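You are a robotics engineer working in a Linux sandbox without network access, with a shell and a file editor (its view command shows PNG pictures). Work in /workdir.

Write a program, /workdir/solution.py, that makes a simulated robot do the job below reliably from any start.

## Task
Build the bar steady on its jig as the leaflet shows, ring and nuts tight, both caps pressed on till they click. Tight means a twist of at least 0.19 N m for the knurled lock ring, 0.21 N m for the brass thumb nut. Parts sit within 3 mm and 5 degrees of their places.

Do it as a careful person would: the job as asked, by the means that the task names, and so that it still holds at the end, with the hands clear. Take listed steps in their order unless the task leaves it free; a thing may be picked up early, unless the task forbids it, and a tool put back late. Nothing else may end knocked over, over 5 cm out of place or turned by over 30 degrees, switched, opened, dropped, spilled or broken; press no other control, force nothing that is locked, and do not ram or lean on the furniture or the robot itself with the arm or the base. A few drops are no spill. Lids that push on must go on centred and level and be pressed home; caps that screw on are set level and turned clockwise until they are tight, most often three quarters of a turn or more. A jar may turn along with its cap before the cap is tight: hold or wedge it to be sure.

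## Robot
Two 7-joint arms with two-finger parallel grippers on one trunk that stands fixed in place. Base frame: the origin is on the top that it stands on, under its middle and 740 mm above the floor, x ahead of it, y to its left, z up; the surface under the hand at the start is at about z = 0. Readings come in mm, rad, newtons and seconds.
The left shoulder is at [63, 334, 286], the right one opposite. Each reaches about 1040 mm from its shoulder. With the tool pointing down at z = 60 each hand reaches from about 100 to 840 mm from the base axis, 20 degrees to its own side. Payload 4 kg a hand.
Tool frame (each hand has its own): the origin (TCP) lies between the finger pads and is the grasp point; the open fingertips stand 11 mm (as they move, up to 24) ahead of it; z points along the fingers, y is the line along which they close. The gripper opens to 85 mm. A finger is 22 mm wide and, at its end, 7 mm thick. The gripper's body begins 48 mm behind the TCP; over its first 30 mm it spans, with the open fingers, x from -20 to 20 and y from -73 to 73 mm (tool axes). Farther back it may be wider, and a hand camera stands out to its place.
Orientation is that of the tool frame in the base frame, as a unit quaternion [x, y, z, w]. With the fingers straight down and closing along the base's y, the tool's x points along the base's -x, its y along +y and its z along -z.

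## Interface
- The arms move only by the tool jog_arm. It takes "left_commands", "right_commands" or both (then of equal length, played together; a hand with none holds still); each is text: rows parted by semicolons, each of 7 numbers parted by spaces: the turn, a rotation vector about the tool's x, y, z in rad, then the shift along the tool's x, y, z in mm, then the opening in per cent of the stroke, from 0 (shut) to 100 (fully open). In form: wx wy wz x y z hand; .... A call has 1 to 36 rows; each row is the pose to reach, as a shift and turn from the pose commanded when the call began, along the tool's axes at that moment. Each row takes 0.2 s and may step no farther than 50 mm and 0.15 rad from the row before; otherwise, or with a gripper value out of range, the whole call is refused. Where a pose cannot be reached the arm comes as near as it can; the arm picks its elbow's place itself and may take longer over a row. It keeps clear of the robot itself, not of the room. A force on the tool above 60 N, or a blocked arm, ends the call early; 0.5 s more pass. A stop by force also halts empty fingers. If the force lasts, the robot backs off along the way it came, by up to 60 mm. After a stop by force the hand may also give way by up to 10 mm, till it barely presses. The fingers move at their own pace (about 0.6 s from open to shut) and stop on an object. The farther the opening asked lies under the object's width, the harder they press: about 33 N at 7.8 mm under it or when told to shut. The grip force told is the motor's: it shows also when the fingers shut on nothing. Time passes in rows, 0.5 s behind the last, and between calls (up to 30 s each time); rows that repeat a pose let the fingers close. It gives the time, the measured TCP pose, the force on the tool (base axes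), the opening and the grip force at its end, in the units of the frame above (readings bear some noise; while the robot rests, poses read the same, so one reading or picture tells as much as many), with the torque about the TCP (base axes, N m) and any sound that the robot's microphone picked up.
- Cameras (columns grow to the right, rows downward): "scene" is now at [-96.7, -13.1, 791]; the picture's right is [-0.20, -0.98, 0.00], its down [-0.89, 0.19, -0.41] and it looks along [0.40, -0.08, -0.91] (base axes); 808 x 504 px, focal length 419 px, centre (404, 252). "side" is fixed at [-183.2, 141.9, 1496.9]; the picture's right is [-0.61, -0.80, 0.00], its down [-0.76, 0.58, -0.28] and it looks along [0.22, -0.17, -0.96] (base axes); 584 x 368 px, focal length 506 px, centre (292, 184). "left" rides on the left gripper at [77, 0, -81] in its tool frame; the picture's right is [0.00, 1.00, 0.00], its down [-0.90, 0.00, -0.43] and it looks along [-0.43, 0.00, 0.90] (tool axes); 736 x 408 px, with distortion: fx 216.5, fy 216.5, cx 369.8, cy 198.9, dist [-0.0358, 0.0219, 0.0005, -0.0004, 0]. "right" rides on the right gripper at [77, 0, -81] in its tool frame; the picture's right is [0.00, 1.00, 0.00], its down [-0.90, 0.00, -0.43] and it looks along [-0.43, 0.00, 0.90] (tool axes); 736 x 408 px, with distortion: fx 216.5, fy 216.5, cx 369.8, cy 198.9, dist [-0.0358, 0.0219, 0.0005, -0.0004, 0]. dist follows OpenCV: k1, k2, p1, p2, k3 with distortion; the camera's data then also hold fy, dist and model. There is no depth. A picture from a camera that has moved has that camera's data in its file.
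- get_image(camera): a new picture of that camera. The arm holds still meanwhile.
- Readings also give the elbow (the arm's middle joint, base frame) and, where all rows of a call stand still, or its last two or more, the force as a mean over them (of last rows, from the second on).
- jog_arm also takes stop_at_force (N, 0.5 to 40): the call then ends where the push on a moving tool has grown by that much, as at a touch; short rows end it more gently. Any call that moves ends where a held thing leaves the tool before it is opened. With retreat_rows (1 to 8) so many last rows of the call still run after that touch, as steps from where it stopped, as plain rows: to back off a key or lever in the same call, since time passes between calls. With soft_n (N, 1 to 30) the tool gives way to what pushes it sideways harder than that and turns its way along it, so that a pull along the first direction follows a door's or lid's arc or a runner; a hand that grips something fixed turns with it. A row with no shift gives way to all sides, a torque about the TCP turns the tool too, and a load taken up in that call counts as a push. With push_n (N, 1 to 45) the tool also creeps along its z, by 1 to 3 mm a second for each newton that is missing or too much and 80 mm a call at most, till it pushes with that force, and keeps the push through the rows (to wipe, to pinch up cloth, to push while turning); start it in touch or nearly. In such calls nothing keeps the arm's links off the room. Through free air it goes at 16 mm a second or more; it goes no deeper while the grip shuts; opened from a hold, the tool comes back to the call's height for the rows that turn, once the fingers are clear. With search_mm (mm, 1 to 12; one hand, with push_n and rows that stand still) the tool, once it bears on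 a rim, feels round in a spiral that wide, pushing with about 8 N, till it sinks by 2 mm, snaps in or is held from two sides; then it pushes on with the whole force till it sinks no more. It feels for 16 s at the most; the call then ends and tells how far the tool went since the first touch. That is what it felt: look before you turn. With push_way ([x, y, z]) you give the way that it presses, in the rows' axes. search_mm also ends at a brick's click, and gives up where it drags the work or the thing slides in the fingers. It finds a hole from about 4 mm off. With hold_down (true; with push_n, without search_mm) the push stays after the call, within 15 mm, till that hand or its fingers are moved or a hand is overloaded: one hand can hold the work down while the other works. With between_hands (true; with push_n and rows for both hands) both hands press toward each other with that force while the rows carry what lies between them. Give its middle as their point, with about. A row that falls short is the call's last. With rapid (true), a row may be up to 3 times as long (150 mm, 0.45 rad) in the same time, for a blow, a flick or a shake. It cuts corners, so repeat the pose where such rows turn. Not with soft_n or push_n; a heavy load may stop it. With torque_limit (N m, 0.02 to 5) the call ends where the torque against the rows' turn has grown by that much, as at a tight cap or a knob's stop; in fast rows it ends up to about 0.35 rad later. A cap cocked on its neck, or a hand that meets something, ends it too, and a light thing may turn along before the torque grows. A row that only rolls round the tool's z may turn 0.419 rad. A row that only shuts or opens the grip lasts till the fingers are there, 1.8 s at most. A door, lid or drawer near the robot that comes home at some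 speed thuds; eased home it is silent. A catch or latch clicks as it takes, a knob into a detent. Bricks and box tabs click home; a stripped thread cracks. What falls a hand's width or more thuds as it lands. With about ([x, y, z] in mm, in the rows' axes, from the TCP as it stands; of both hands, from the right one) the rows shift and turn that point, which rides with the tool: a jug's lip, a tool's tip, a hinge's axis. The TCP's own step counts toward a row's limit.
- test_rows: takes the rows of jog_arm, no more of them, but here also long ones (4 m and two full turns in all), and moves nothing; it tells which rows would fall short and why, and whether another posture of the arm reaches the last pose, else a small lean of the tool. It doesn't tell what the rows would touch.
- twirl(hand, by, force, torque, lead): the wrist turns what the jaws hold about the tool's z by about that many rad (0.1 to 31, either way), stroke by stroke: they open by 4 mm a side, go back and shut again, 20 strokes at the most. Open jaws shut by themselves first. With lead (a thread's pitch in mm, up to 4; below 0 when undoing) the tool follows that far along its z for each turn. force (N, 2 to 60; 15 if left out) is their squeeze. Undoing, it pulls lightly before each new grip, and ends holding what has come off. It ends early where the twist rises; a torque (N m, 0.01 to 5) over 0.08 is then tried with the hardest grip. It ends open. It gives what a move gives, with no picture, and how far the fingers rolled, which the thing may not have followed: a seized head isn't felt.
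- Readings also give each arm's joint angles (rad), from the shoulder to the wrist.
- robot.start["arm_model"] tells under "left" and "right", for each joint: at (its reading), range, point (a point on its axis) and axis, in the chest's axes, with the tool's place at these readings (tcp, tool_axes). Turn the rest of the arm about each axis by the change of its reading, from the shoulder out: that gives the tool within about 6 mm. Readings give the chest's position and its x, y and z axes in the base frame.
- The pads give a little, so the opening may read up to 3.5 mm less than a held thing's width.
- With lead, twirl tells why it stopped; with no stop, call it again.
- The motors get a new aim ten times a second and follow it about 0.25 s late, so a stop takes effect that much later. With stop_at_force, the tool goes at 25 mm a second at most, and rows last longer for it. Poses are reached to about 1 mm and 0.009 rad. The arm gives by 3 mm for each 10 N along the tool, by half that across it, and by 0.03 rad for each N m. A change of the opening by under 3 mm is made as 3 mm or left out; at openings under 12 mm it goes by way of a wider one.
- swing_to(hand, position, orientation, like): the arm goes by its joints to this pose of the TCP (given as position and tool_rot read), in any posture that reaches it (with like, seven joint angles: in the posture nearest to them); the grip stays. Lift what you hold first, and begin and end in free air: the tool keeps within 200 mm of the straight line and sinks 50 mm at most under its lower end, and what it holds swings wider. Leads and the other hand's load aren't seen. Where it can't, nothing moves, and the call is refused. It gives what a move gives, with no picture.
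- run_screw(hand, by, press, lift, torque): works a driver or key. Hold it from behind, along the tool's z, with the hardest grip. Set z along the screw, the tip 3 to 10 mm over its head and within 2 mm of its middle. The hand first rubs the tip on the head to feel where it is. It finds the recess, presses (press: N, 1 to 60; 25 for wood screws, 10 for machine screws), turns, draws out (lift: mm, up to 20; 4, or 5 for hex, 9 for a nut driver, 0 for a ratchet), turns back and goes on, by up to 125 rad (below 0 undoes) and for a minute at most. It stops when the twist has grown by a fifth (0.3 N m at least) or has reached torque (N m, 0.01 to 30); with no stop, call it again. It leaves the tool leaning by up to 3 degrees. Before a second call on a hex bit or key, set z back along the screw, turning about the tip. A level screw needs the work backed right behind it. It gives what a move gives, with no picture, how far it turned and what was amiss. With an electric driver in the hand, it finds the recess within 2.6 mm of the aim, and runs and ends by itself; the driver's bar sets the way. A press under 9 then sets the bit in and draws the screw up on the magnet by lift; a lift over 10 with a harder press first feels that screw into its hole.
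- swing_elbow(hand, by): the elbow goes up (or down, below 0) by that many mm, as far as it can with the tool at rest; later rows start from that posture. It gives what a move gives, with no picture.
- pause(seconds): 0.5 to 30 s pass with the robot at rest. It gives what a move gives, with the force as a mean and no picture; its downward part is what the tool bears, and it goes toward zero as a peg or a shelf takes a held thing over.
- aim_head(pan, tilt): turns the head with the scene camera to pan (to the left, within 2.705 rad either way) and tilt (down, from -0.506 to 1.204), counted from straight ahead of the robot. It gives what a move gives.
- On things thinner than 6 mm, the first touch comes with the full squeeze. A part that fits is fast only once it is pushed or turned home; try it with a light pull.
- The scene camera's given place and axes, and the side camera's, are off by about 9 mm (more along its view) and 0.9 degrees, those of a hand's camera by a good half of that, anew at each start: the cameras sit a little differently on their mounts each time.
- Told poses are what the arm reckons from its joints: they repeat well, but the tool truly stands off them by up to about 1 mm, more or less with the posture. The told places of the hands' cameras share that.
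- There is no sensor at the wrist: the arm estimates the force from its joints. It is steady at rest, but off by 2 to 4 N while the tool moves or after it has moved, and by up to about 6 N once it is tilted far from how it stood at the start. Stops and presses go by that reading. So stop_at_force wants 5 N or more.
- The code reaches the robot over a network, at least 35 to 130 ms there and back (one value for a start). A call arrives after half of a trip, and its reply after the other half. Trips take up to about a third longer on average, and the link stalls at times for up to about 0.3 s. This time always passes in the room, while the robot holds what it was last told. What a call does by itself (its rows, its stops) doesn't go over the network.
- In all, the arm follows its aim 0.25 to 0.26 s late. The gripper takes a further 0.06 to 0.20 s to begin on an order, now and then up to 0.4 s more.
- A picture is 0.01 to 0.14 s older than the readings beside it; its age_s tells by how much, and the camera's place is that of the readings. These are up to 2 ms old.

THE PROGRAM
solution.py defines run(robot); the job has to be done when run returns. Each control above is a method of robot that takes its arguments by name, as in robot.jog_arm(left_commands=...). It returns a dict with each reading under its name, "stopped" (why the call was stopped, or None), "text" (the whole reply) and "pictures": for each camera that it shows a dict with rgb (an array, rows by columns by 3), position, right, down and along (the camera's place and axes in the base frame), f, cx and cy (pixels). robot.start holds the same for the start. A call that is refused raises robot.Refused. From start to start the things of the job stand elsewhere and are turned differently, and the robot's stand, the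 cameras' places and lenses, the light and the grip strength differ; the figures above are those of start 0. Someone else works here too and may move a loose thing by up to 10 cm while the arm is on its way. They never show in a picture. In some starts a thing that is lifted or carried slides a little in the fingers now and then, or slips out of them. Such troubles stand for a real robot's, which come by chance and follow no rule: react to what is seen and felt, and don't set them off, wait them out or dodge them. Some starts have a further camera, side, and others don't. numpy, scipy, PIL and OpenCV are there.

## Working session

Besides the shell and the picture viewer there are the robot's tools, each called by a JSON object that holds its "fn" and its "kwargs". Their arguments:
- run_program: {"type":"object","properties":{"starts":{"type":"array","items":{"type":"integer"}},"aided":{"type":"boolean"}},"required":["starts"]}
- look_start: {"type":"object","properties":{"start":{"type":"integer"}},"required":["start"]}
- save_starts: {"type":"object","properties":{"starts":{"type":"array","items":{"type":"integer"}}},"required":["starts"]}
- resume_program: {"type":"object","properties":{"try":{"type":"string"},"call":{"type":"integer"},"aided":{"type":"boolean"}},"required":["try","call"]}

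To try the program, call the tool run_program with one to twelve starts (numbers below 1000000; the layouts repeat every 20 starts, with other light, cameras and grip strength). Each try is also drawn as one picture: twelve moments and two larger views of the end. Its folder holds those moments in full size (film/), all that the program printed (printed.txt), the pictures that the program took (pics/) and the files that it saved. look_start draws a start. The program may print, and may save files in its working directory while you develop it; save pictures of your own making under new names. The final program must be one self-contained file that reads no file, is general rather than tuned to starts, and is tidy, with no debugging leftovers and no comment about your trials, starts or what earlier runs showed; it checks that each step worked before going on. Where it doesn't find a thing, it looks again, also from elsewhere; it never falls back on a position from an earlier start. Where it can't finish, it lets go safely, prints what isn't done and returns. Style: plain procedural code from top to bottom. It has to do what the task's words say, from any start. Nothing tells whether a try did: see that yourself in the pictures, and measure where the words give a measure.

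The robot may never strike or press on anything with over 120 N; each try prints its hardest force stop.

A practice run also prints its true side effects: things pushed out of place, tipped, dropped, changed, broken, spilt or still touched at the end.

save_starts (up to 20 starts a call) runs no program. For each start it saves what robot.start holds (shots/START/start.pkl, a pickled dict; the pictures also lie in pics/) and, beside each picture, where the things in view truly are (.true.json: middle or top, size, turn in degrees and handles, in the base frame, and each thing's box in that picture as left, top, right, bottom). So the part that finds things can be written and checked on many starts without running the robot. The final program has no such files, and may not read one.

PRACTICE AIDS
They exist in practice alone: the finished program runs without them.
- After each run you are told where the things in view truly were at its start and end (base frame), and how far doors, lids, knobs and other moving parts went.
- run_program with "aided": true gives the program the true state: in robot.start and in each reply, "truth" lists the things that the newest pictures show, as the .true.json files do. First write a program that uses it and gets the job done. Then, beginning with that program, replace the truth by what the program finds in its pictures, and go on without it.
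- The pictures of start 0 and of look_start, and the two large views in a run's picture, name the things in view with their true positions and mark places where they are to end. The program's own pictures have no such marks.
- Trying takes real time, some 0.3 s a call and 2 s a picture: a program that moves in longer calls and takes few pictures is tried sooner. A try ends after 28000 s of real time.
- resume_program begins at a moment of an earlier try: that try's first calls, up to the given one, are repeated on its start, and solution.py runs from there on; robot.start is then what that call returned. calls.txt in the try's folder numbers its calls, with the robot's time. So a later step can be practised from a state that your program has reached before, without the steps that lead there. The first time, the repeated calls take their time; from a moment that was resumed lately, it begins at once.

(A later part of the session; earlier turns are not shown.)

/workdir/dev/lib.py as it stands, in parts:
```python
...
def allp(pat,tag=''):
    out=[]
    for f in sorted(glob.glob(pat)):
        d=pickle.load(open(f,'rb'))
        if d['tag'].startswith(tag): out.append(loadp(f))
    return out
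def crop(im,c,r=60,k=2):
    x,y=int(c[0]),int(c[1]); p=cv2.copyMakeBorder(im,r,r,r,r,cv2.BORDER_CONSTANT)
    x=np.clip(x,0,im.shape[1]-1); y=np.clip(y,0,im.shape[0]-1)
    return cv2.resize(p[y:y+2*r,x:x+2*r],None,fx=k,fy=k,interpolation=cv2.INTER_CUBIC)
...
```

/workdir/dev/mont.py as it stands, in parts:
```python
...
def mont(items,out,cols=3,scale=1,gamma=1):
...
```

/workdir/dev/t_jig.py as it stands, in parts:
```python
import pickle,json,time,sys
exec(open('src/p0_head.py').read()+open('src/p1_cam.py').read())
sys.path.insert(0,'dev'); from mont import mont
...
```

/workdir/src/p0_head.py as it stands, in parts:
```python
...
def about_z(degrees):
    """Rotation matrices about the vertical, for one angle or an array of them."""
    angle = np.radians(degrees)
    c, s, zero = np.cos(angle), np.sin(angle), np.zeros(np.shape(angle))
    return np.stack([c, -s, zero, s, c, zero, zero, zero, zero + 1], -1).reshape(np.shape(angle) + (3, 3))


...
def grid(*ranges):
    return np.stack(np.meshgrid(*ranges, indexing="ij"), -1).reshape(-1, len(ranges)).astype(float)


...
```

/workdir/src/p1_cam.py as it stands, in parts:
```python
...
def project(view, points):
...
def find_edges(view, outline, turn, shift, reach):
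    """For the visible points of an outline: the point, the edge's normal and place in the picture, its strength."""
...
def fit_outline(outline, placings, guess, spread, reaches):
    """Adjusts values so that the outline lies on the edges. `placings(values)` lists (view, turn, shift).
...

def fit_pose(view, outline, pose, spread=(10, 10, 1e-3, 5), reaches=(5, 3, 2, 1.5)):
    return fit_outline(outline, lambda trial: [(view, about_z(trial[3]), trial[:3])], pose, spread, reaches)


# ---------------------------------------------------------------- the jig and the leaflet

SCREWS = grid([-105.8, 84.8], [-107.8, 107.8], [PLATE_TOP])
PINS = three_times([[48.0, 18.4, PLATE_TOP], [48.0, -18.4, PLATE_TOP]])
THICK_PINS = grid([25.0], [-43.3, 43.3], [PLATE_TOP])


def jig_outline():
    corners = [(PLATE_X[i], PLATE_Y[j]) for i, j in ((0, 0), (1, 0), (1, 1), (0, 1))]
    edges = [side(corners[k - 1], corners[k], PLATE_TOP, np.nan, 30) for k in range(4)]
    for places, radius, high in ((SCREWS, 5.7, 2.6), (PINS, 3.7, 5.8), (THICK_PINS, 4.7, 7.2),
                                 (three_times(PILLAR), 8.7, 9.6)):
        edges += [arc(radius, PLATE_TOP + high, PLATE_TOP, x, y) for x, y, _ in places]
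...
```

```bash
cd /workdir && cat src/p3_parts.py src/p5_look.py dev/rec.py dev/m_data.py dev/build.sh
```

```text
# ---------------------------------------------------------------- the parts
# A part's frame has its origin under its middle. The housing's x leads away from the grease lug.

def kind_of_part(width, high, hold, stencil, outline, balls=None, period=0):
    """`hold` is the fingertips' height on the part, `period` the turn after which it looks the same (0: any)."""
    balls = np.array([[0, 0, high / 2, max(width, high) / 2 + 2]]) if balls is None else balls
    return SimpleNamespace(width=width, high=high, hold=hold, stencil=stencil, outline=np.vstack(outline),
                           balls=balls, period=period)


def halo(radius, high):
    """Points just round the picture of a round part whose x leads toward the camera."""
    points = ring_points(radius, 0, 16)
    return points + high * UP * (points[:, :1] < 0)


def rims(high, *radii):
    """The edges of a round part: the circles on its top, and the foot of its outer wall."""
    return [arc(radius, high, high) for radius in radii] + [arc(radii[0], np.nan, 0)]


HOLES = grid([-40.6, -13.5, 13.5, 40.6], [0], [8])
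ARM_EDGES = np.vstack([side((34, -13), (68, -13), 10, 10, 8), side((68, 13), (34, 13), 10, 10, 8),
                       arc(13, 10, 10, 70, 0, -90, 90)])
REST_BALLS = np.column_stack([grid(np.linspace(-37, 37, 5), np.linspace(-67, 67, 9), [2]), np.full(45, 12)])
KINDS = {
    "sleeve": kind_of_part(
        25, 70, 45,
        [("brass", ring_points(11.2, 70)), ("dark", ring_points(6, 70, 6)), ("not bench", ring_points(14, 3)),
         ("not blue", ring_points(14, 3)), ("bench", np.vstack([halo(21, 0)[[0, 1, 2, 3, 4, 12, 13, 14, 15]]])),
         ("bench", np.vstack([halo(17.5, 70)[5:12], grid([0], [-17.5, 17.5], [35, 52, 70])]))],
        [arc(12.5, 70, 70), arc(10, 70, 70), arc(16, np.nan, 1.5)], chain((0, 0, 8), (0, 0, 58), 17, 5)),
    "housing": kind_of_part(
        58.5, 50, 28,
        [("paint", ring_points(26.5, 50)), ("blue", ring_points(26.5, 30)), ("not bench", three_times(grid([45, 60, 75], [-7, 7], [10]))),
         ("bench", three_times(grid([58, 72], [-24, 24], [5]))), ("not bench", np.array([[-42, 0, 10], [-50, 0, 16]])),
         ("bench", three_times(grid([-45, -55], [0], [10]))[2:]), ("nipple", grid([-50], [0], [14, 20]))],
        [arc(29.3, 50, 50), arc(23.7, 50, 50)] + [turned(ARM_EDGES, heading) for heading in ARM_HEADINGS],
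        np.vstack([[0, 0, 25, 36], [-48, 0, 12, 16]] + [chain((0, 0, 8), arm + 8 * UP, 17, 5) for arm in three_times(STUD)]),
        360),
    "bearing": kind_of_part(
        47, 12, 5,
        [("red", ring_points(18, 12)), ("not red", ring_points(7, 12, 6)), ("bench", halo(29, 12))],
        rims(12, 23.5, 20.8, 15.2, 12.6)),
    "spacer": kind_of_part(
        47, 12, 5,
        [("black", ring_points(21.2, 12)), ("bench", grid([0, 6], [-6, 6], [12])), ("bench", halo(28.5, 12))],
        rims(12, 23.5, 19)),
    "lock ring": kind_of_part(
        56, 18, 4,
        [("steel", ring_points(24, 18)), ("steel", ring_points(17, 18)), ("bench", halo(33, 18))],
        rims(18, 28, 13)),
    "link": kind_of_part(
        25, 8, 0.5,
        [("paint", grid([-27, 0, 27], [0], [8])), ("paint", grid([-45, -20, 20, 45], [-8.5, 8.5], [8])), ("dot", HOLES),
         ("not blue", grid([-40, -20, 0, 20, 40], [-20, 20], [4])), ("not blue", grid([-62, 62], [-5, 5], [4]))],
        [side((-40, -12.5), (40, -12.5), 8, 8, 14), side((40, 12.5), (-40, 12.5), 8, 8, 14),
         arc(12.5, 8, 8, 40.8, 0, -90, 90), arc(12.5, 8, 8, -40.8, 0, 90, 270)] + [arc(4.35, 8, 8, x) for x in HOLES[:, 0]],
        chain((-42, 0, 4), (42, 0, 4), 13.5, 8), 180),
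    "nut": kind_of_part(
        28, 16, 3,
        [("brass", ring_points(9.5, 16)), ("dot", ring_points(1, 16, 4)), ("bench", halo(19, 16))],
        rims(16, 14, 4.2)),
    "red cap": kind_of_part(
        14, 15, 5,
        [("red", ring_points(3.5, 15, 6)), ("red", ring_points(3.5, 7, 6)), ("bench", halo(12, 15))],
        rims(15, 7)),
    "yellow cap": kind_of_part(
        27, 20, 10,
        [("yellow", ring_points(9.5, 20)), ("not dot", ring_points(1, 20, 4)), ("bench", halo(18.5, 20))],
        rims(20, 13.4)),
}


def find_parts(view, spots):
    """The parts that a picture shows on some spots of the bench, the likeliest first."""
    found = []
    for kind, part in KINDS.items():
        toward = np.degrees(np.arctan2(*(view.place - spots)[:, 1::-1].T))
        poses = np.column_stack([spots + (REST_HIGH * UP if kind == "link" else 0), toward])
        if part.period:
            poses = poses[likeness(view, [("paint", np.array([[0, 0, 8]]))] if kind == "link" else part.stencil[:1], poses) > 0.5]
            poses = (poses[:, None] + grid([0], [0], [0], np.arange(0, part.period, 7.5))).reshape(-1, 4)
        scores = likeness(view, part.stencil, poses)
        for _ in range(5):
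            if not len(scores) or scores.max() < 0.65:
                break
            pose, score = best_pose(view, part.stencil, poses[[scores.argmax()]], 3, 7.5 * bool(part.period))
            if score > 0.8:
                fitted, share = fit_pose(view, part.outline, pose, (2, 2, 1e-3, 3 if part.period else 1e-3), (3, 2, 1.5))
                found.append(SimpleNamespace(kind=kind, pose=fitted, score=score, share=share, coarse=pose,
                                             range=np.linalg.norm(view.place - pose[:3])))
            scores[np.linalg.norm(poses[:, :2] - pose[:2], axis=1) < 30] = 0
    return sorted(found, key=lambda thing: -thing.score)


def things_balls(but=None):
    """The balls of all that is known to stand on the bench and on the jig."""
    return np.vstack([job.rest] + [balls_at(thing.pose, KINDS[thing.kind].balls)
                                   for thing in job.loose + job.built if thing is not but])


def holds_on(hand, kind, pose, things, headings=None, tilts=(0,)):
    """The ways in which a hand can come to a part standing at a pose and hold it, the easiest first."""
    part = KINDS[kind]
    if headings is None:
        headings = pose[3] + np.arange(0, 360, 180 if kind == "link" else 15)
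    headings, tilts = grid(headings, tilts).T
    axes = pointing_down(headings, tilts)
    corner = 1.5 + 11 * np.abs(np.sin(np.radians(tilts))) - pose[2]
    places = pose[:3] + np.maximum(part.hold, corner)[:, None] * UP - fingertip(part.width) * axes[:, :, 2]
    joints, ok = inverse(hand, np.vstack([places, places - BACK * axes[:, :, 2]]), np.vstack([axes, axes]))
    near, far = np.split(joints, 2)
    ok = np.all(np.split(ok, 2), 0) & (np.abs(near - far).max(1) < 1.0)
    holds = []
    for k in np.flatnonzero(ok):
        gap = clearance(hand, np.linspace(near[k], far[k], 6), hand_balls(part.width + PLAY), things).min()
        cost = (abs(tilts[k]) / 10 + (tilts[k] < 0) + 4 * ramp(gap, 20, 0) + 2 * ramp(abs(near[k, 5]), 0.25, 0.05)
                + 0.2 * abs(near[k, 6] - joints_now(hand)[6]) + 2 * ramp(abs(near[k, 6]), 2.4, 3)
                + 3 * ramp(abs(near[k, 0]), 1.6, 2.4))
        if gap > 1:
            holds.append(SimpleNamespace(hand=hand, place=places[k], axes=axes[k], heading=headings[k], tilt=tilts[k], cost=cost, gap=gap))
    return sorted(holds, key=lambda hold: hold.cost)


# ---------------------------------------------------------------- looking

def roomy(hand, places, axes, margin=25):
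    """Which of some tool poses the hand can take with room to spare."""
    joints, ok = inverse(hand, places, axes)
    return ok & (clearance(hand, joints, hand_balls(STROKE), things_balls()) > margin)


def parking_place(hand):
    """A folded pose on an arm's own side, as far from the jig and the other arm as the room allows."""
    bearings = np.arange(-165, 166, 15)
    places, axes = round_base(hand, bearings, 250, 400), pointing_down(bearings)
    sectors = ndimage.label(roomy(hand, places, axes, 30))[0]
    if not sectors.any():
        raise Trouble(f"there is no room to put the {hand} arm away")
    bearing = np.degrees(joints_now(hand)[0]) * job.arms[hand].axes[0, 2]
    near = sectors[np.where(sectors > 0, np.abs(bearings - bearing), np.inf).argmin()]
    away = np.linalg.norm(places - job.jig[:3], axis=1) + np.linalg.norm(places - job.arms[other(hand)].points[0], axis=1)
    best = np.where(sectors == near, away, 0).argmax()
    return places[best], axes[best]


def park(hand):
    if not job.parked[hand]:
        job.parking[hand] = job.parking.get(hand) or parking_place(hand)
        swing(hand, *job.parking[hand])
        job.parked[hand], job.idle[hand] = True, arm_now(hand)


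def go(hand, place, axes):
    """Brings a hand to a pose, with the other arm out of its way."""
    park(other(hand))
    job.parked[hand] = False
    swing(hand, place, axes)


def begin(robot):
    start = robot.start
    chest, chest_axes = np.array(start["chest position"], float), np.array(start["chest axes"], float)
    vars(job).update(robot=robot, now=start, sounds="", chance=np.random.default_rng(0), arms={},
                     loose=[], built=[], rest=np.array([[0, 0, -1e3, 1]]), parked=dict.fromkeys(HANDS, False),
                     opening=dict.fromkeys(HANDS, STROKE), load=dict.fromkeys(HANDS, np.zeros((0, 4))),
                     fix=dict.fromkeys(HANDS + ("scene",), np.zeros(7)))
    for hand in HANDS:
        model = {name: np.array(value, float) for name, value in start["arm_model"][hand].items()}
        job.arms[hand] = SimpleNamespace(at=model["at"], range=model["range"], points=model["point"] @ chest_axes + chest,
                                         axes=model["axis"] @ chest_axes, tcp=model["tcp"] @ chest_axes + chest,
                                         tool_axes=(model["tool_axes"] @ chest_axes).T)
    job.parking, job.idle = {}, {hand: arm_now(hand) for hand in HANDS}


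def own_hand(hand):
    """Clouds of points that outline the fingers and the palm of a hand."""
    half, tip = width_now(hand) / 2, fingertip(width_now(hand))
    finger = np.vstack([grid([-12, 12], [half - 1, half + 9], [tip + 1, tip - 38]), grid([-14, 14], [half + 18], [tip - 38])])
    knuckle = np.vstack([grid([-15, 15], [half - 1, half + 18], [tip - 34]), grid([-20, 20], [0, 0.46 * half + 52], [-52])])
    clouds = [finger, knuckle, finger * [1, -1, 1], knuckle * [1, -1, 1], grid([-22, 22], [-45, 45], [-42, -52])]
    return [cloud @ axes_now(hand).T + place_now(hand) for cloud in clouds]


def open_bench(view):
    """Adds the colour layers to a view, and returns the spots of the bench that it shows with something on them."""
    plate = grid(PLATE_X, PLATE_Y, [0, PLATE_TOP])
    leaflet = np.vstack([grid(np.linspace(x, LEAFLET_DEEP, 6), np.linspace(-LEAFLET_HALF, LEAFLET_HALF, 9), [z])
                         for z in np.linspace(0, LEAFLET_HIGH, 6) for x in [z * np.tan(LEAFLET_LEAN)]])
    bodies = np.vstack([MAST[:-5] - [0, 0, 0, 6]] + [arm_now(hand)[:23] - [0, 0, 0, 6] for hand in HANDS])
    view.open = outside_of(view, [from_frame(job.jig, plate), from_frame(on_pose(job.jig, job.leaflet), leaflet),
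                                  *as_clouds(bodies)])
    spots = from_frame(job.jig, grid(np.arange(*BENCH_X, 4), np.arange(*BENCH_Y, 4), [0]))
    pixel = pixels_of(view, spots + 8 * UP)
    shown = view.open[pixel] & (np.linalg.norm(spots - view.place, axis=1) < min(2.7 * view.f, 1.6 * view.place[2]))
    green = shown & (view.layers["green"][pixel] > 0.5)
    add_colour_layers(view, np.median(view.rgb[pixel][green] if green.sum() > 50 else view.rgb.reshape(-1, 3), 0))
    view.layers["bench"][~view.open] = 0.75
    view.layers["steel"][~view.open] = 0.2
    view.layers["brass"][~view.open] *= 0.8
    view.layers["paint"][~view.open] = view.layers["blue"][~view.open]
    taken = (shown & (view.layers["not bench"][pixel] > 0.45)).reshape(len(np.arange(*BENCH_X, 4)), -1)
    return spots[shown & ndimage.maximum_filter(taken, 11).ravel()]


def jig_views(hand, count):
    """Tool poses, as unlike each other as can be, from which a hand's camera sees the jig."""
    headings, tilts, distances = grid(np.arange(0, 360, 30), [-20, 0, 20], [130, 210]).T
    axes = pointing_down(headings, tilts)
    places = job.jig[:3] - 25 * axes[:, :, 0] - distances[:, None] * axes[:, :, 2]
    ok = roomy(hand, places, axes, 35) & (np.abs(inverse(hand, places, axes)[0][:, 6]) < 2.6)
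    traits = np.column_stack([axes[:, :2, 1], tilts / 50, distances / 130])[ok]
    chosen = [0]
    while len(chosen) < min(count, ok.sum()):
        chosen.append(np.linalg.norm(traits[:, None] - traits[chosen], axis=2).min(1).argmax())
    chosen = np.flatnonzero(ok)[chosen] if ok.any() else np.zeros(0, int)
    chosen = chosen[np.argsort(inverse(hand, places[chosen], axes[chosen])[0][:, 6])]
    return list(zip(places[chosen], axes[chosen]))




# ================================================================ DEV
import pickle, time
np.set_printoptions(precision=2, suppress=True, linewidth=200)
NAMES={'bronze sleeve':'sleeve','blue steady housing':'housing','ball bearing':'bearing','black spacer ring':'spacer','short link':'link','knurled lock ring':'lock ring','brass thumb nut':'nut','yellow dust cap':'yellow cap','red grease cap':'red cap'}
def true_thing(t):
    k=NAMES[t['name']]; p=np.array([*t['centre'][:2],t['foot_top_z'][0],t['yaw']],float)
    if k=='housing':
        p[3]+=90; p[:3]=from_frame(p,[-12,0,0])
    return SimpleNamespace(kind=k,pose=p)
class Rec:
    def __init__(s, robot):
        s.r=robot; s.start=robot.start; s.Refused=robot.Refused; s.n=0; s.k=0; s.tag=''; s.truth=robot.start.get('truth'); s.log=open('log.txt','w'); s.t=0
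        s.keep(robot.start,'start')
    def keep(s,r,tag):
        for cam,p in r.get('pictures',{}).items():
            q=dict(p); q['png']=cv2.imencode('.png',q.pop('rgb'))[1]
            now=getattr(job,'now',r)
            pickle.dump(dict(cam=cam,pic=q,truth=r.get('truth'),tag=tag,call=s.n,now={k:v for k,v in now.items() if k not in('pictures','text','truth','arm_model')},
                 jig=getattr(job,'jig',None),leaflet=getattr(job,'leaflet',None),fix=dict(getattr(job,'fix',{}))),open('p%03d.pkl'%s.k,'wb')); s.k+=1
    def __getattr__(s,name):
        def call(**kw):
            t0=time.time()
            try: r=getattr(s.r,name)(**kw)
            except s.Refused as e:
                s.log.write('%d %s REFUSED %s %s\n'%(s.n,name,kw,e)); s.log.flush(); print('REFUSED',name,e); raise
            s.n+=1
            if 'truth' in r and r.get('pictures'): s.truth=r['truth']
            if name in('get_image','aim_head'): s.keep(r,s.tag)
            h=kw.get('hand') or ('left' if 'left_commands' in kw else 'right')
            line='%d %s %s'%(s.n,name,{k:v for k,v in kw.items() if 'commands' not in k and k not in('like','orientation','position')})
            if name=='get_image': line+=' p%03d %s'%(s.k-1,s.tag)
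            elif name=='test_rows': line+=' '+r['text'][:200]
            elif h+'_position' in r:
                line+=' %s t%.1f %s F%s M%s w%.1f g%.0f j%s'%(h[0],r['time'],r[h+'_position'],r[h+'_ft_force'],r[h+'_moment'],r[h+'_width'],r[h+'_finger_force'],np.array(r[h+'_joint angles']))
                if 'like' in kw: line+=' dj %.2f dp %.1f'%(np.abs(np.array(kw['like'])-r[h+'_joint angles']).max(),np.linalg.norm(np.array(kw['position'])-r[h+'_position']))
                ex={k[:70]:(v[:160] if isinstance(v,str) else v) for k,v in r.items() if not k.startswith(('left_','right_','chest','head','left j','right j')) and k not in ('time','text','truth','pictures') and v is not None}
                if ex: line+=' '+str(ex)
            s.log.write(line+' [%.1f]\n'%(time.time()-t0)); s.log.flush()
            return r
        return call
def run(robot):
    rb=Rec(robot); begin(rb)
    v=view_of(robot.start['pictures']['scene']); add_plain_layers(v)
    job.jig,_=find_jig(v); job.leaflet,_=find_leaflet(v,job.jig); job.jig[2]=0
    T={}
    def take():
        for t in rb.truth:
            if t['name'] in NAMES: T[(t['name'],tuple(t['centre']))]=t
        job.loose=[true_thing(t) for t in T.values()]
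    take()
    for h in HANDS: park(h)
    for pan in (-1.0,0,1.0):
        rb.tag='scene'; noted(rb.aim_head(pan=pan,tilt=1.15)); rb.get_image(camera='scene'); take()
    for h in HANDS:
        for p,a in jig_views(h,4):
            try: go(h,p,a)
            except Trouble as e: print('TROUBLE',e); continue
            rb.tag='jig'; rb.get_image(camera=h); take()
    todo=[]
    park('left'); park('right')
    for th in list(job.loose):
        H=sorted([x for h in HANDS for x in holds_on(h,th.kind,th.pose,things_balls(th),tilts=(0,15,30,45,-15,-30,-42))],key=lambda x:x.cost)
        if H: todo.append((H[0],th))
        else: print('no hold',th)
    for H,th in sorted(todo,key=lambda x:(x[0].hand=='left',x[1].pose[1])):
        try: go(H.hand,H.place-BACK*H.axes[:,2],H.axes)
        except Trouble as e: print('TROUBLE',e,th); continue
        rb.tag='near '+th.kind; rb.get_image(camera=H.hand)
        job.opening[H.hand]=min(STROKE,KINDS[th.kind].width+PLAY)
        ok=can_move(H.hand,H.place,H.axes)
        if not ok: print(th.kind,th.pose,H.hand,H.heading,H.tilt,'gap %.0f'%H.gap,'FALLS SHORT')
    if job.jig[1]>170:
        h='right'; go(h,from_frame(job.jig,[30,-60,200]),pointing_down(job.jig[3]))
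        for nm,q in (('nut2',from_frame(job.jig,STUD@about_z(120).T)),('link2',from_frame(job.jig,(STUD+PILLAR)/2@about_z(120).T))):
            out=[]
            for hd in range(-150,120,30):
                a=pointing_down(job.jig[3]+hd); P=q+[0,0,55]
                j,ok=inverse(h,P[None],a[None]); g=clearance(h,j,hand_balls(40),things_balls())[0]
                job.opening[h]=40
                r1=rows_to(h,P+[0,0,145],a,1000,0)[-1]; r2=rows_to(h,P,a,1000,0)[-1]
                t=rb.test_rows(**as_commands(h,[r1,r2]))['text']
                out.append('%d:%.0f:%s'%(hd,g,'ok' if 'fall short' not in t else t.split('short by')[-1][:8]))
            print(nm,out)
#!/bin/bash
# build.sh [main]  -> solution.py
cd /workdir
if [ -z "$1" ]; then cat src/p*.py > solution.py; else cat src/p*.py dev/rec.py dev/$1.py > solution.py; fi
python3 -m py_compile solution.py && wc -l solution.py
```

```bash
cd /workdir && cat dev/t_det.py dev/lib.py dev/t_plan.py && ls runs && cat dev/e13.py dev/e14.py dev/e15.py
```

```text
exec(open('dev/lib.py').read())
import collections
runs=sys.argv[1:]
ST=collections.defaultdict(list); FP=[]; MISS=[]; T=[]; ALL=[]; WORST=[]
for run in runs:
    C=calib(run)
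    D=allp(run+'/p*.pkl')
    for d in D:
        if d['jig'] is None or not d['truth']: continue
        if d['cam'] in HANDS and (d['cam'] not in C or 'start15' in run and d['cam']=='right'): continue
        if d['cam'] in C: d['jig']=C[d['cam']][1]
        else: d['jig']=find_jig(mkview(d),d['jig'])[0] if d['cam']=='scene' else d['jig']
        v=mkview(d,C[d['cam']][0] if d['cam'] in C else None)
        t=time.time(); F=find_parts(v,open_bench(v)); T.append(time.time()-t)
        TR=[true_thing(t) for t in d['truth'] if t['name'] in NAMES]
        tol=40 if d['cam']=='scene' else 14
        for f in F:
            m=[t for t in TR if t.kind==f.kind and np.linalg.norm(t.pose[:2]-f.pose[:2])<tol]
            f.ok=bool(m)
            if m and KINDS[f.kind].period and abs(wrapped(m[0].pose[3]-f.pose[3],KINDS[f.kind].period))>15: f.ok=False
            near=d['tag']=='near '+f.kind and np.linalg.norm(project(v,f.pose[:3])-[370,170])<60
            ALL.append((f.kind,f.ok,'near' if near else 'scene' if d['cam']=='scene' else 'far',f.score,f.share,*((f.pose-m[0].pose)[[0,1]] if m else (0,0)),wrapped(f.pose[3]-m[0].pose[3],KINDS[f.kind].period or 1e-9) if m else 0))
            if near and m and np.hypot(*(f.pose-m[0].pose)[:2])>1.9:
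                im=cv2.resize(d['pic']['rgb'],None,fx=4,fy=4,interpolation=cv2.INTER_CUBIC)
                for P,col in ((f.pose,(255,255,0)),(m[0].pose,(255,0,255))):
                    for q in project(v,from_frame(P,find_edges(v,KINDS[f.kind].outline,about_z(P[3]),P[:3],2)[0])): cv2.circle(im,tuple(np.round((q+.5)*4-.5).astype(int)),1,col,-1)
                WORST.append(crop(im,4*project(v,f.pose[:3]+8*UP),120,1)); print(d['file'],f.kind,f.pose-m[0].pose,f.coarse-m[0].pose,'tilt %.0f'%np.degrees(np.arccos(-axes_now(d['cam'])[2,2])),C[d['cam']][0][3:6])
            if not f.ok:
                sup=[g for g in F if g.score>f.score and np.linalg.norm(g.pose[:2]-f.pose[:2])<30]
                if not sup: FP.append((f.score,f.kind[:6]+' %.1f'%f.share,d['file'],crop(d['pic']['rgb'],project(v,f.pose[:3]+8*UP),30,2)))
        for t in TR:
            px=pixels_of(v,from_frame(t.pose,ring_points(KINDS[t.kind].width/2,5)))
            rng=np.linalg.norm(t.pose[:3]-v.place)
            if not v.open[px].all() or rng>min(2.6*v.f,1.55*v.place[2]): continue
            m=[f for f in F if f.ok and t.kind==f.kind and np.linalg.norm(t.pose[:2]-f.pose[:2])<tol]
            sc=m[0].score if m else 0
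            near=d['tag']=='near '+t.kind and np.linalg.norm(project(v,t.pose[:3])-[370,170])<60
            ST[t.kind,'near' if near else 'scene' if d['cam']=='scene' else 'far'].append(sc)
            if sc<(0.85 if near else 0.7): MISS.append((sc,t.kind+(' NEAR' if near else ''),d['file'],crop(d['pic']['rgb'],project(v,t.pose[:3]+8*UP),30,2)))
for k in KINDS:
    for w in ('near','far','scene'):
        a=np.array([x[3:] for x in ALL if x[0]==k and x[1] and x[2]==w]); b=np.array([x[3:] for x in ALL if x[0]==k and not x[1] and x[2]==w])
        if len(a): print('%-10s %-5s TP n%3d score'%(k,w,len(a)),np.percentile(a[:,0],[0,10,50]),'share',np.percentile(a[:,1],[0,10,50]),'err',np.percentile(np.hypot(a[:,2],a[:,3]),[50,100]),'ang %.1f'%np.abs(a[:,4]).max(),end=' | ')
        if len(b): print('FP n%d'%len(b),np.percentile(b[:,0],[90,100]),np.percentile(b[:,1],[50,90,100]),end='')
        print()
print('time',np.mean(T),np.max(T))
def show(L,out):
    ims=[]
    for sc,k,f,im in L[:48]:
        im=im.copy(); cv2.putText(im,'%s %.2f'%(k,sc),(1,10),0,0.38,(255,255,0)); cv2.putText(im,f.split('start')[1][:-4],(1,116),0,0.38,(255,255,0)); ims.append(im)
    if ims: mont(ims,out,cols=12)
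FP.sort(key=lambda x:-x[0]); MISS.sort(key=lambda x:('NEAR' not in x[1],x[0])); print(len(FP),len(MISS))
show(FP,'tmp/a.png'); show(MISS,'tmp/b.png')

if WORST: mont(WORST[:12],'tmp/c.png',cols=6)
import pickle,json,time,sys,glob,os
exec(''.join(open(f).read() for f in sorted(glob.glob('/workdir/src/p*.py'))))
exec(open('/workdir/dev/rec.py').read())
sys.path.insert(0,'/workdir/dev'); from mont import mont
def loadp(f):
    d=pickle.load(open(f,'rb')); d['pic']['rgb']=cv2.imdecode(d['pic']['png'],1); d['file']=f; return d
def allp(pat,tag=''):
    out=[]
    for f in sorted(glob.glob(pat)):
        d=pickle.load(open(f,'rb'))
        if d['tag'].startswith(tag): out.append(loadp(f))
    return out
def crop(im,c,r=60,k=2):
    x,y=int(c[0]),int(c[1]); p=cv2.copyMakeBorder(im,r,r,r,r,cv2.BORDER_CONSTANT)
    x=np.clip(x,0,im.shape[1]-1); y=np.clip(y,0,im.shape[0]-1)
    return cv2.resize(p[y:y+2*r,x:x+2*r],None,fx=k,fy=k,interpolation=cv2.INTER_CUBIC)
def setup(d):
    s=int(d['file'].split('start')[1].split('/')[0])
    st=pickle.load(open(f'/workdir/shots/{s%20}/start.pkl','rb'))
    if not hasattr(job,'arms'): begin(SimpleNamespace(start=st))
    job.now=d['now']; job.jig=d['jig']; job.leaflet=d['leaflet']
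def mkview(d,fix=None):
    setup(d); v=view_of(d['pic'],fix); add_plain_layers(v)
    return without(v,own_hand(d['cam'])) if d['cam'] in HANDS else v
def calib(run,show=False):
    out={}
    for h in HANDS:
        D=[d for d in allp(run+'/p*.pkl','jig') if d['cam']==h]
        V=[mkview(d) for d in D]; R=[find_jig(v,d['jig']) for v,d in zip(V,D)]
        ok=[k for k,r in enumerate(R) if r[1]>0.5]
        if not ok: continue
        fix,jig,share=fit_camera([V[k] for k in ok],[R[k][0] for k in ok]); out[h]=(fix,jig)
        if show: print(run,h,np.array([r[1] for r in R]),'fix',np.degrees(fix[:3]),fix[3:6],'%.4f'%fix[6],'jig',jig,'%.2f'%share)
    return out
import pickle,json,time,sys,glob
exec(''.join(open(f).read() for f in sorted(glob.glob('src/p*.py'))))
np.set_printoptions(precision=2,suppress=True,linewidth=200)
NAMES={'bronze sleeve':'sleeve','blue steady housing':'housing','ball bearing':'bearing','black spacer ring':'spacer','short link':'link','knurled lock ring':'lock ring','brass thumb nut':'nut','yellow dust cap':'yellow cap','red grease cap':'red cap'}
def true_thing(t):
    k=NAMES[t['name']]; p=np.array([*t['centre'][:2],t['foot_top_z'][0],t['yaw']],float)
    if k=='housing':
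        p[3]+=90; p[:3]=from_frame(p,[-12,0,0])
    return SimpleNamespace(kind=k,pose=p)
class Fake:
    class Refused(Exception): pass
    def __init__(s,st): s.start=st; s.n=0
    def swing_to(s,hand,position,orientation,like):
        s.n+=1; r=dict(job.now); r[hand+'_position']=position; r[hand+'_tool_rot']=orientation; r[hand+'_joint angles']=like; return r
J=pickle.load(open('tmp/jigs.pkl','rb'))
if __name__=='__main__':
  for s in range(20):
    st=pickle.load(open(f'shots/{s}/start.pkl','rb')); rb=Fake(st); begin(rb); job.jig,job.leaflet=J[s]
    T={}
    for f in glob.glob(f'shots/{s}/pics/*.true.json'):
        for t in json.load(open(f))['things']:
            if t['name'] in NAMES: T[(t['name'],tuple(t['centre']))]=t
    job.loose=[true_thing(t) for t in T.values()]
    t0=time.time()
    for h in HANDS:
        assert np.abs(forward(h,joints_now(h)[None])[3][0]-axes_now(h)).max()<0.02
        park(h)
    print(s,'park',rb.n,[place_now(h) for h in HANDS])
    out=[]
    for th in job.loose:
        best=[]
        for h in HANDS:
            park(other(h))
            H=holds_on(h,th.kind,th.pose,things_balls(th),tilts=(0,15,30,45,-15,-30,-42))
            if H: 
                n=rb.n
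                try: go(h,H[0].place-BACK*H[0].axes[:,2],H[0].axes)
                except Trouble as e: print(e)
                best.append('%s%d/%d/%d'%(h[0],H[0].tilt,H[0].gap,rb.n-n))
        if not best or not any(b[1]=='0' for b in best): out.append('%s%s:%s'%(th.kind,th.pose[:2],best))
    print('   ',out,rb.n,'%.1f'%(time.time()-t0))
002_start0
003_start0
004_start0
005_start0
006_start0
007_start0
008_start0
009_start0
010_start0
011_start0
012_start0
013_start0
014_start0
015_start0
016_start0
017_start0
017_start15
017_start18
017_start5
018_start21
018_start22
018_start24
018_start26
018_start28
018_start31
018_start33
018_start38
def ny(tag):
    r=shot('left','x'); print(tag,yaws(r,'nut'),yaws(r,'housing'),[t['centre'] for t in r['truth'] if 'nut' in t['name'] and t['centre'][2]>20]); return yaws(r,'nut')[0]
def qroll(a,grip,step,**kw):
    n=int(np.ceil(abs(a)/step))
    rows=';'.join('0 0 %.4f 0 0 0 %.2f'%(a*k/n,grip) for k in range(1,n+1))
    r=S['robot'].jog_arm(left_commands=rows,**kw)
    p,R,_=S['left']; S['left']=[p,R@Rot.from_rotvec([0,0,a]).as_matrix(),grip]
    if r['stopped'] or kw.get('push_n'): sync('left',r); print(r['stopped'])
    if 'sound' in r['text']: print('SOUND',r['text'][-200:])
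    return r
def reset(P,z=54.5):
    move('left',grip=38/.853,quiet=True)
    move('left',[*P,z],down(150),quiet=True)
    move('left',grip=0,hold=1,quiet=True)
    for k in range(12):
        qroll(-0.3,0,0.06)
        r=shot('left','x')
        if yaws(r,'nut')[0]>-15: break
    print('  loosened in',k+1,yaws(r,'nut'))
    move('left',grip=38/.853,quiet=True)
    move('left',[*P,z],down(240),quiet=True)
def run(robot):
    init(robot)
    P=jig(70,-0.8)
    move('left',S['left'][0]*[1,1,0]+[0,0,100],quiet=True)
    move('left',[*P,100],down(150),grip=38/.853,quiet=True)
    move('left',[*P,54.5],step=8,quiet=True)
    for name,step,z,kw in (('fast',0.41,54.5,{}),('mid',0.1,54.5,{}),('slow',0.04,54.5,{}),('high',0.1,62,{}),('rapid',0.44,54.5,dict(rapid=True))):
        reset(P,z)
        move('left',grip=0,hold=1,quiet=True)
        for k in range(3):
            qroll(1.3,0,step,**kw); ny(name)
        move('left',grip=38/.853,quiet=True); ny(name+' open')
    reset(P)
    for k in range(2):
        r=tw('left',by=2,force=60,torque=1); ny('twirl60')
    release('left',28)
    r=shot('left','nut_t'); truth(r,'nut','housing')
def run(robot):
    init(robot)
    move('left',[400,-50,150],down(180),quiet=True)
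    z=grab('left',454,-34,5,14,180,safe=150)
    N=jig(-47.5,0)
    r=shot('left','red_held'); truth(r,'red')
    move('left',[*N,150],down(180),quiet=True)
    move('left',[*N,z+40],quiet=True); r=shot('left','red_hover'); truth(r,'red')
    r=place('left',N,36,18,z,down(180)); r=shot('left','red_on'); truth(r,'red')
    for n in (6,12):
        r=push('left',n); print(r['text'][-300:]); r=shot('left','x'); truth(r,'red')
    r=release('left',14,safe=130); r=shot('left','red_done'); truth(r,'red')
    move('left',grip=0,quiet=True)
    move('left',[*N,48+24.4+5],quiet=True)
    r=move('left',[*N,30+24.4],step=3,stop_at_force=6)
    for n in (10,20,30,40):
        r=push('left',n); r=shot('left','x'); truth(r,'red')
    move('left',[*N,150],quiet=True); r=shot('left','red_done2'); truth(r,'red')
    move('left',[400,300,280],down(60),quiet=True)
    move('left',[330,560,300],down(60),quiet=True)
    move('right',[450,-450,250],down(180),quiet=True)
    z=grab('right',524,-431,10,27,180)
    r=shot('right','yel_held'); truth(r,'yellow')
    P=jig(0,0)
    move('right',[*P,200],down(180),quiet=True)
    r=place('right',P,84,66,z,down(180)); r=shot('right','yel_on'); truth(r,'yellow')
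    for n in (6,12):
        r=push('right',n); r=shot('right','x'); truth(r,'yellow')
    r=release('right',27,safe=170); r=shot('right','yel_done'); truth(r,'yellow')
    move('right',grip=0,quiet=True)
    move('right',[*P,102+24.4+3],quiet=True)
    r=move('right',[*P,85+24.4],step=3,stop_at_force=6)
    for n in (10,20,30,40):
        r=push('right',n); r=shot('right','x'); truth(r,'yellow')
    move('right',[*P,180],quiet=True); r=shot('right','yel_done2'); truth(r,'yellow')
def run(robot):
    init(robot)
    N=jig(-47.5,0)
    move('left',[400,-50,150],down(180),quiet=True)
    move('left',[300,-80,170],down(90),grip=100,quiet=True)
    for k,(yaw,pitch,d) in enumerate(((90,0,150),(45,0,150),(0,0,150),(0,-15,130),(-30,0,150))):
        look('left',[*N,30],yaw,pitch,d,'nip%d'%k)
    move('left',[330,-80,170],down(0),quiet=True)
    move('left',[400,-50,150],down(90),quiet=True)
    z=grab('left',454,-34,5,14,90,safe=150)
    move('left',[*N,150],down(0),quiet=True)
    move('left',[*N,z+42],quiet=True); r=shot('left','red_hover'); truth(r,'red','housing')
    r=place('left',N,38,18,z,down(0)); r=shot('left','red_on'); truth(r,'red')
    r=push('left',14,search=4); r=shot('left','red_on2'); truth(r,'red')
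    r=push('left',14); r=shot('left','red_on3'); truth(r,'red')
    r=release('left',14,safe=130); r=shot('left','red_done'); truth(r,'red')
    move('left',grip=0,quiet=True)
    move('left',[*N,53+24.4+3],quiet=True)
    r=move('left',[*N,30+24.4],step=3,stop_at_force=6)
    for n in (10,20,30):
        r=push('left',n); r=shot('left','x'); truth(r,'red')
    move('left',[*N,130],quiet=True); r=shot('left','red_done2'); truth(r,'red')
```

View /workdir/start0/pics/000_scene.png

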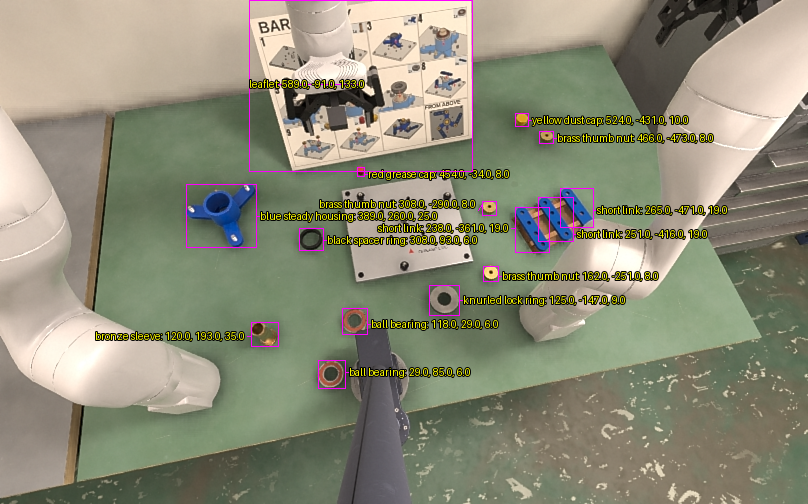

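```bash
cd /workdir && python3 - <<'E'
import re
s=open('src/p1_cam.py').read()
old=s[s.index('def fit_pose('):s.index('# ---------------------------------------------------------------- the jig and the leaflet')]
new='''def fit_pose(view, outline, pose, spread=(10, 10, 1e-3, 5), reaches=(5, 3, 2, 1.5)):
    return fit_outline(outline, lambda trial: [(view, about_z(trial[3]), trial[:3])], pose, spread, reaches)


def sharpest(view, outline, turn, shifts):
    """Of some places for an outline, the one where it lies on the strongest edges."""
    points, normals, _, _ = find_edges(view, outline, turn, shifts.mean(0), 1)
    if not len(points):
        return shifts.mean(0)
    pixels = project(view, points @ turn.T + shifts[:, None])
    ahead, behind = (cv2.remap(view.rgb, *np.float32(np.moveaxis(pixels + way, 2, 0)), cv2.INTER_LINEAR)
                     for way in (0.8 * normals, -0.8 * normals))
    return shifts[np.sqrt(np.linalg.norm(ahead - behind, axis=2)).sum(1).argmax()]


'''
s=s.replace(old,new)
open('src/p1_cam.py','w').write(s)
s=open('src/p3_parts.py').read()
s=s.replace('''                fitted, share = fit_pose(view, part.outline, pose, (2, 2, 1e-3, 3 if part.period else 1e-3), (3, 2, 1.5))
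''','''                around = grid(np.linspace(-6, 6, 17), np.linspace(-6, 6, 17), [0])
                pose[:3] = sharpest(view, part.outline, about_z(pose[3]), pose[:3] + around)
                fitted, share = fit_pose(view, part.outline, pose, (2, 2, 1e-3, 3 if part.period else 1e-3), (2, 2, 1.5))
''')
open('src/p3_parts.py','w').write(s)
E
time python3 dev/t_det.py runs/018_start* runs/017_start{0,5}
```

```text
runs/018_start26/p025.pkl housing [2.19 0.54 0.12 0.01] [2.44 0.71 0.12 0.43] tilt 0 [-2.41 -4.    1.26]
sleeve     near  TP n 10 score [0.92 0.94 0.97] share [0.59 0.59 0.75] err [0.89 1.54] ang 0.0 | 
sleeve     far   TP n 36 score [0.8  0.88 0.95] share [0.49 0.61 0.78] err [1.31 5.64] ang 0.0 | 
sleeve     scene TP n 16 score [0.83 0.94 0.95] share [0.67 0.7  0.78] err [10.17 36.18] ang 0.0 | 
housing    near  TP n 10 score [0.89 0.95 1.  ] share [0.72 0.73 0.76] err [1.31 2.26] ang 1.5 | FP n2 [0.82 0.82] [0.36 0.39 0.4 ]
housing    far   TP n 24 score [0.85 0.88 0.94] share [0.25 0.34 0.67] err [ 2.3  13.42] ang 12.7 | FP n60 [0.84 0.9 ] [0.29 0.4  0.64]
housing    scene TP n 13 score [0.89 0.9  0.91] share [0.83 0.88 0.95] err [13.69 34.47] ang 1.3 | FP n13 [0.83 0.83] [0.44 0.49 0.5 ]
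bearing    near  TP n 20 score [0.95 0.96 1.  ] share [0.76 0.81 0.89] err [0.8  1.72] ang 0.0 | 
bearing    far   TP n 82 score [0.81 0.94 0.99] share [0.64 0.74 0.86] err [1.23 3.3 ] ang 0.0 | 
bearing    scene TP n 38 score [0.93 0.96 0.99] share [0.72 0.77 0.89] err [10.3  34.96] ang 0.0 | 
spacer     near  TP n 10 score [0.97 0.97 0.99] share [0.52 0.56 0.63] err [0.64 1.48] ang 0.0 | 
spacer     far   TP n 35 score [0.92 0.96 0.99] share [0.37 0.45 0.58] err [1.18 3.56] ang 0.0 | FP n2 [0.83 0.83] [0.29 0.38 0.4 ]
spacer     scene TP n 16 score [0.87 0.9  0.93] share [0.61 0.63 0.75] err [10.42 34.14] ang 0.0 | FP n1 [0.8 0.8] [0.31 0.31 0.31]
lock ring  near  TP n 10 score [0.88 0.88 0.99] share [0.82 0.86 0.88] err [0.52 1.02] ang 0.0 | 
lock ring  far   TP n 41 score [0.89 0.98 1.  ] share [0.69 0.76 0.84] err [1.17 3.13] ang 0.0 | FP n1 [0.8 0.8] [0.33 0.33 0.33]
lock ring  scene TP n 10 score [0.8  0.92 0.97] share [0.44 0.7  0.88] err [10.53 39.24] ang 0.0 | FP n1 [0.82 0.82] [0.15 0.15 0.15]
link       near  TP n 49 score [0.93 0.99 1.  ] share [0.48 0.9  0.94] err [0.72 1.45] ang 2.4 | 
link       far   TP n150 score [0.84 0.93 1.  ] share [0.37 0.77 0.92] err [ 1.24 13.91] ang 12.8 | FP n105 [0.86 0.92] [0.47 0.6  0.75]
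link       scene TP n 36 score [0.81 0.98 1.  ] share [0.45 0.85 0.96] err [12.6 37.7] ang 10.4 | FP n36 [0.86 0.89] [0.57 0.67 0.72]
nut        near  TP n 29 score [0.95 0.98 0.99] share [0.73 0.79 0.81] err [0.6  1.49] ang 0.0 | 
nut        far   TP n131 score [0.82 0.98 1.  ] share [0.68 0.76 0.83] err [1.15 3.58] ang 0.0 | FP n12 [0.87 0.89] [0.53 0.63 0.68]
nut        scene TP n 29 score [0.95 0.97 1.  ] share [0.78 0.8  0.86] err [11.29 20.59] ang 0.0 | FP n12 [0.88 0.9 ] [0.68 0.72 0.73]
red cap    near  TP n 10 score [0.99 1.   1.  ] share [0.64 0.71 0.8 ] err [0.76 1.79] ang 0.0 | 
red cap    far   TP n 60 score [0.86 0.99 1.  ] share [0.64 0.71 0.8 ] err [1.44 3.82] ang 0.0 | FP n2 [0.82 0.82] [0.54 0.75 0.8 ]
red cap    scene TP n 18 score [1. 1. 1.] share [0.84 0.99 1.  ] err [11.81 32.86] ang 0.0 | 
yellow cap near  TP n 10 score [0.93 0.95 0.98] share [0.67 0.7  0.78] err [1.02 1.18] ang 0.0 | 
yellow cap far   TP n 41 score [0.81 0.95 1.  ] share [0.37 0.59 0.78] err [ 1.9  10.05] ang 0.0 | FP n7 [0.88 0.9 ] [0.49 0.73 0.73]
yellow cap scene TP n  9 score [0.89 0.89 0.91] share [0.67 0.69 0.71] err [18.33 33.16] ang 0.0 | 
time 0.17332884913585225 0.5720760822296143
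130 8
real	0m51.666s
user	1m12.308s
sys	0m1.024s
```

```bash
cd /workdir && cat > tmp/v.py <<'E'
exec(open('dev/lib.py').read())
D=allp('runs/018_start2[1246]/p*.pkl','near link')
ims=[crop(d['pic']['rgb'],(370,170),110,2) for d in D[:8]]
mont(ims,'tmp/a.png',cols=4)
d=D[0]
for t in d['truth']: print({k:v for k,v in t.items() if k!='box'})
E
python3 tmp/v.py; grep -h "g[0-9]" runs/01[0-6]*/log.txt 2>/dev/null | head -3; ls runs/016_start0 runs/018_start21 | head -40
```

```text
{'name': 'bronze sleeve', 'centre': [304.0, -269.0, 35.0], 'size': [32.0, 32.0, 70.0], 'yaw': 126.0, 'tilt': 0, 'foot_top_z': [0.0, 70.0]}
{'name': 'blue steady housing', 'centre': [339.0, 231.0, 25.0], 'size': [149.0, 142.0, 50.0], 'yaw': -10.0, 'tilt': 0, 'foot_top_z': [0.0, 50.0]}
{'name': 'ball bearing', 'centre': [179.0, 243.0, 6.0], 'size': [47.0, 47.0, 12.0], 'yaw': 13.0, 'tilt': 0, 'foot_top_z': [0.0, 12.0]}
{'name': 'ball bearing', 'centre': [80.0, -68.0, 6.0], 'size': [47.0, 47.0, 12.0], 'yaw': -121.0, 'tilt': 0, 'foot_top_z': [0.0, 12.0]}
{'name': 'black spacer ring', 'centre': [232.0, 87.0, 6.0], 'size': [47.0, 47.0, 12.0], 'yaw': -48.0, 'tilt': 0, 'foot_top_z': [0.0, 12.0]}
{'name': 'short link', 'centre': [321.0, -340.0, 19.0], 'size': [107.0, 25.0, 8.0], 'yaw': 4.0, 'tilt': 0, 'foot_top_z': [15.0, 23.0]}
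{'name': 'short link', 'centre': [326.0, -397.0, 19.0], 'size': [107.0, 25.0, 8.0], 'yaw': 4.0, 'tilt': 0, 'foot_top_z': [15.0, 23.0]}
{'name': 'short link', 'centre': [330.0, -453.0, 19.0], 'size': [107.0, 25.0, 8.0], 'yaw': 4.0, 'tilt': 0, 'foot_top_z': [15.0, 23.0]}
{'name': 'knurled lock ring', 'centre': [169.0, -408.0, 9.0], 'size': [56.0, 56.0, 18.0], 'yaw': 10.0, 'tilt': 0, 'foot_top_z': [0.0, 18.0]}
{'name': 'brass thumb nut', 'centre': [179.0, -601.0, 8.0], 'size': [28.0, 28.0, 16.0], 'yaw': 59.0, 'tilt': 0, 'foot_top_z': [0.0, 16.0]}
{'name': 'brass thumb nut', 'centre': [98.0, -429.0, 8.0], 'size': [28.0, 28.0, 16.0], 'yaw': 85.0, 'tilt': 0, 'foot_top_z': [0.0, 16.0]}
{'name': 'brass thumb nut', 'centre': [273.0, -541.0, 8.0], 'size': [28.0, 28.0, 16.0], 'yaw': 40.0, 'tilt': 0, 'foot_top_z': [0.0, 16.0]}
{'name': 'yellow dust cap', 'centre': [72.0, -203.0, 10.0], 'size': [27.0, 26.0, 20.0], 'yaw': 179.0, 'tilt': 0, 'foot_top_z': [0.0, 20.0]}
{'name': 'red grease cap', 'centre': [135.0, 77.0, 8.0], 'size': [14.0, 14.0, 15.0], 'yaw': -97.0, 'tilt': 0, 'foot_top_z': [0.0, 15.0]}
{'name': 'wooden link rest', 'centre': [326.0, -397.0, 8.0], 'size': [90.0, 150.0, 15.0], 'yaw': 4.0, 'tilt': 0, 'foot_top_z': [0.0, 15.0]}
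{'name': 'leaflet', 'centre': [532.0, -103.0, 133.0], 'size': [420.0, 193.0, 265.0], 'yaw': -88.0, 'tilt': 0, 'foot_top_z': [0.0, 265.0]}
runs/016_start0:
calls.txt
film
film.png
nip0.pkl
nip1.pkl
nip2.pkl
nip3.pkl
nip4.pkl
pics
printed.txt
red_done.pkl
red_done2.pkl
red_hover.pkl
red_on.pkl
red_on2.pkl
red_on3.pkl
solution.py
x.pkl

runs/018_start21:
calls.txt
film
film.png
log.txt
p000.pkl
p001.pkl
p002.pkl
p003.pkl
p004.pkl
p005.pkl
p006.pkl
p007.pkl
p008.pkl
p009.pkl
p010.pkl
p011.pkl
p012.pkl
p013.pkl
p014.pkl
```

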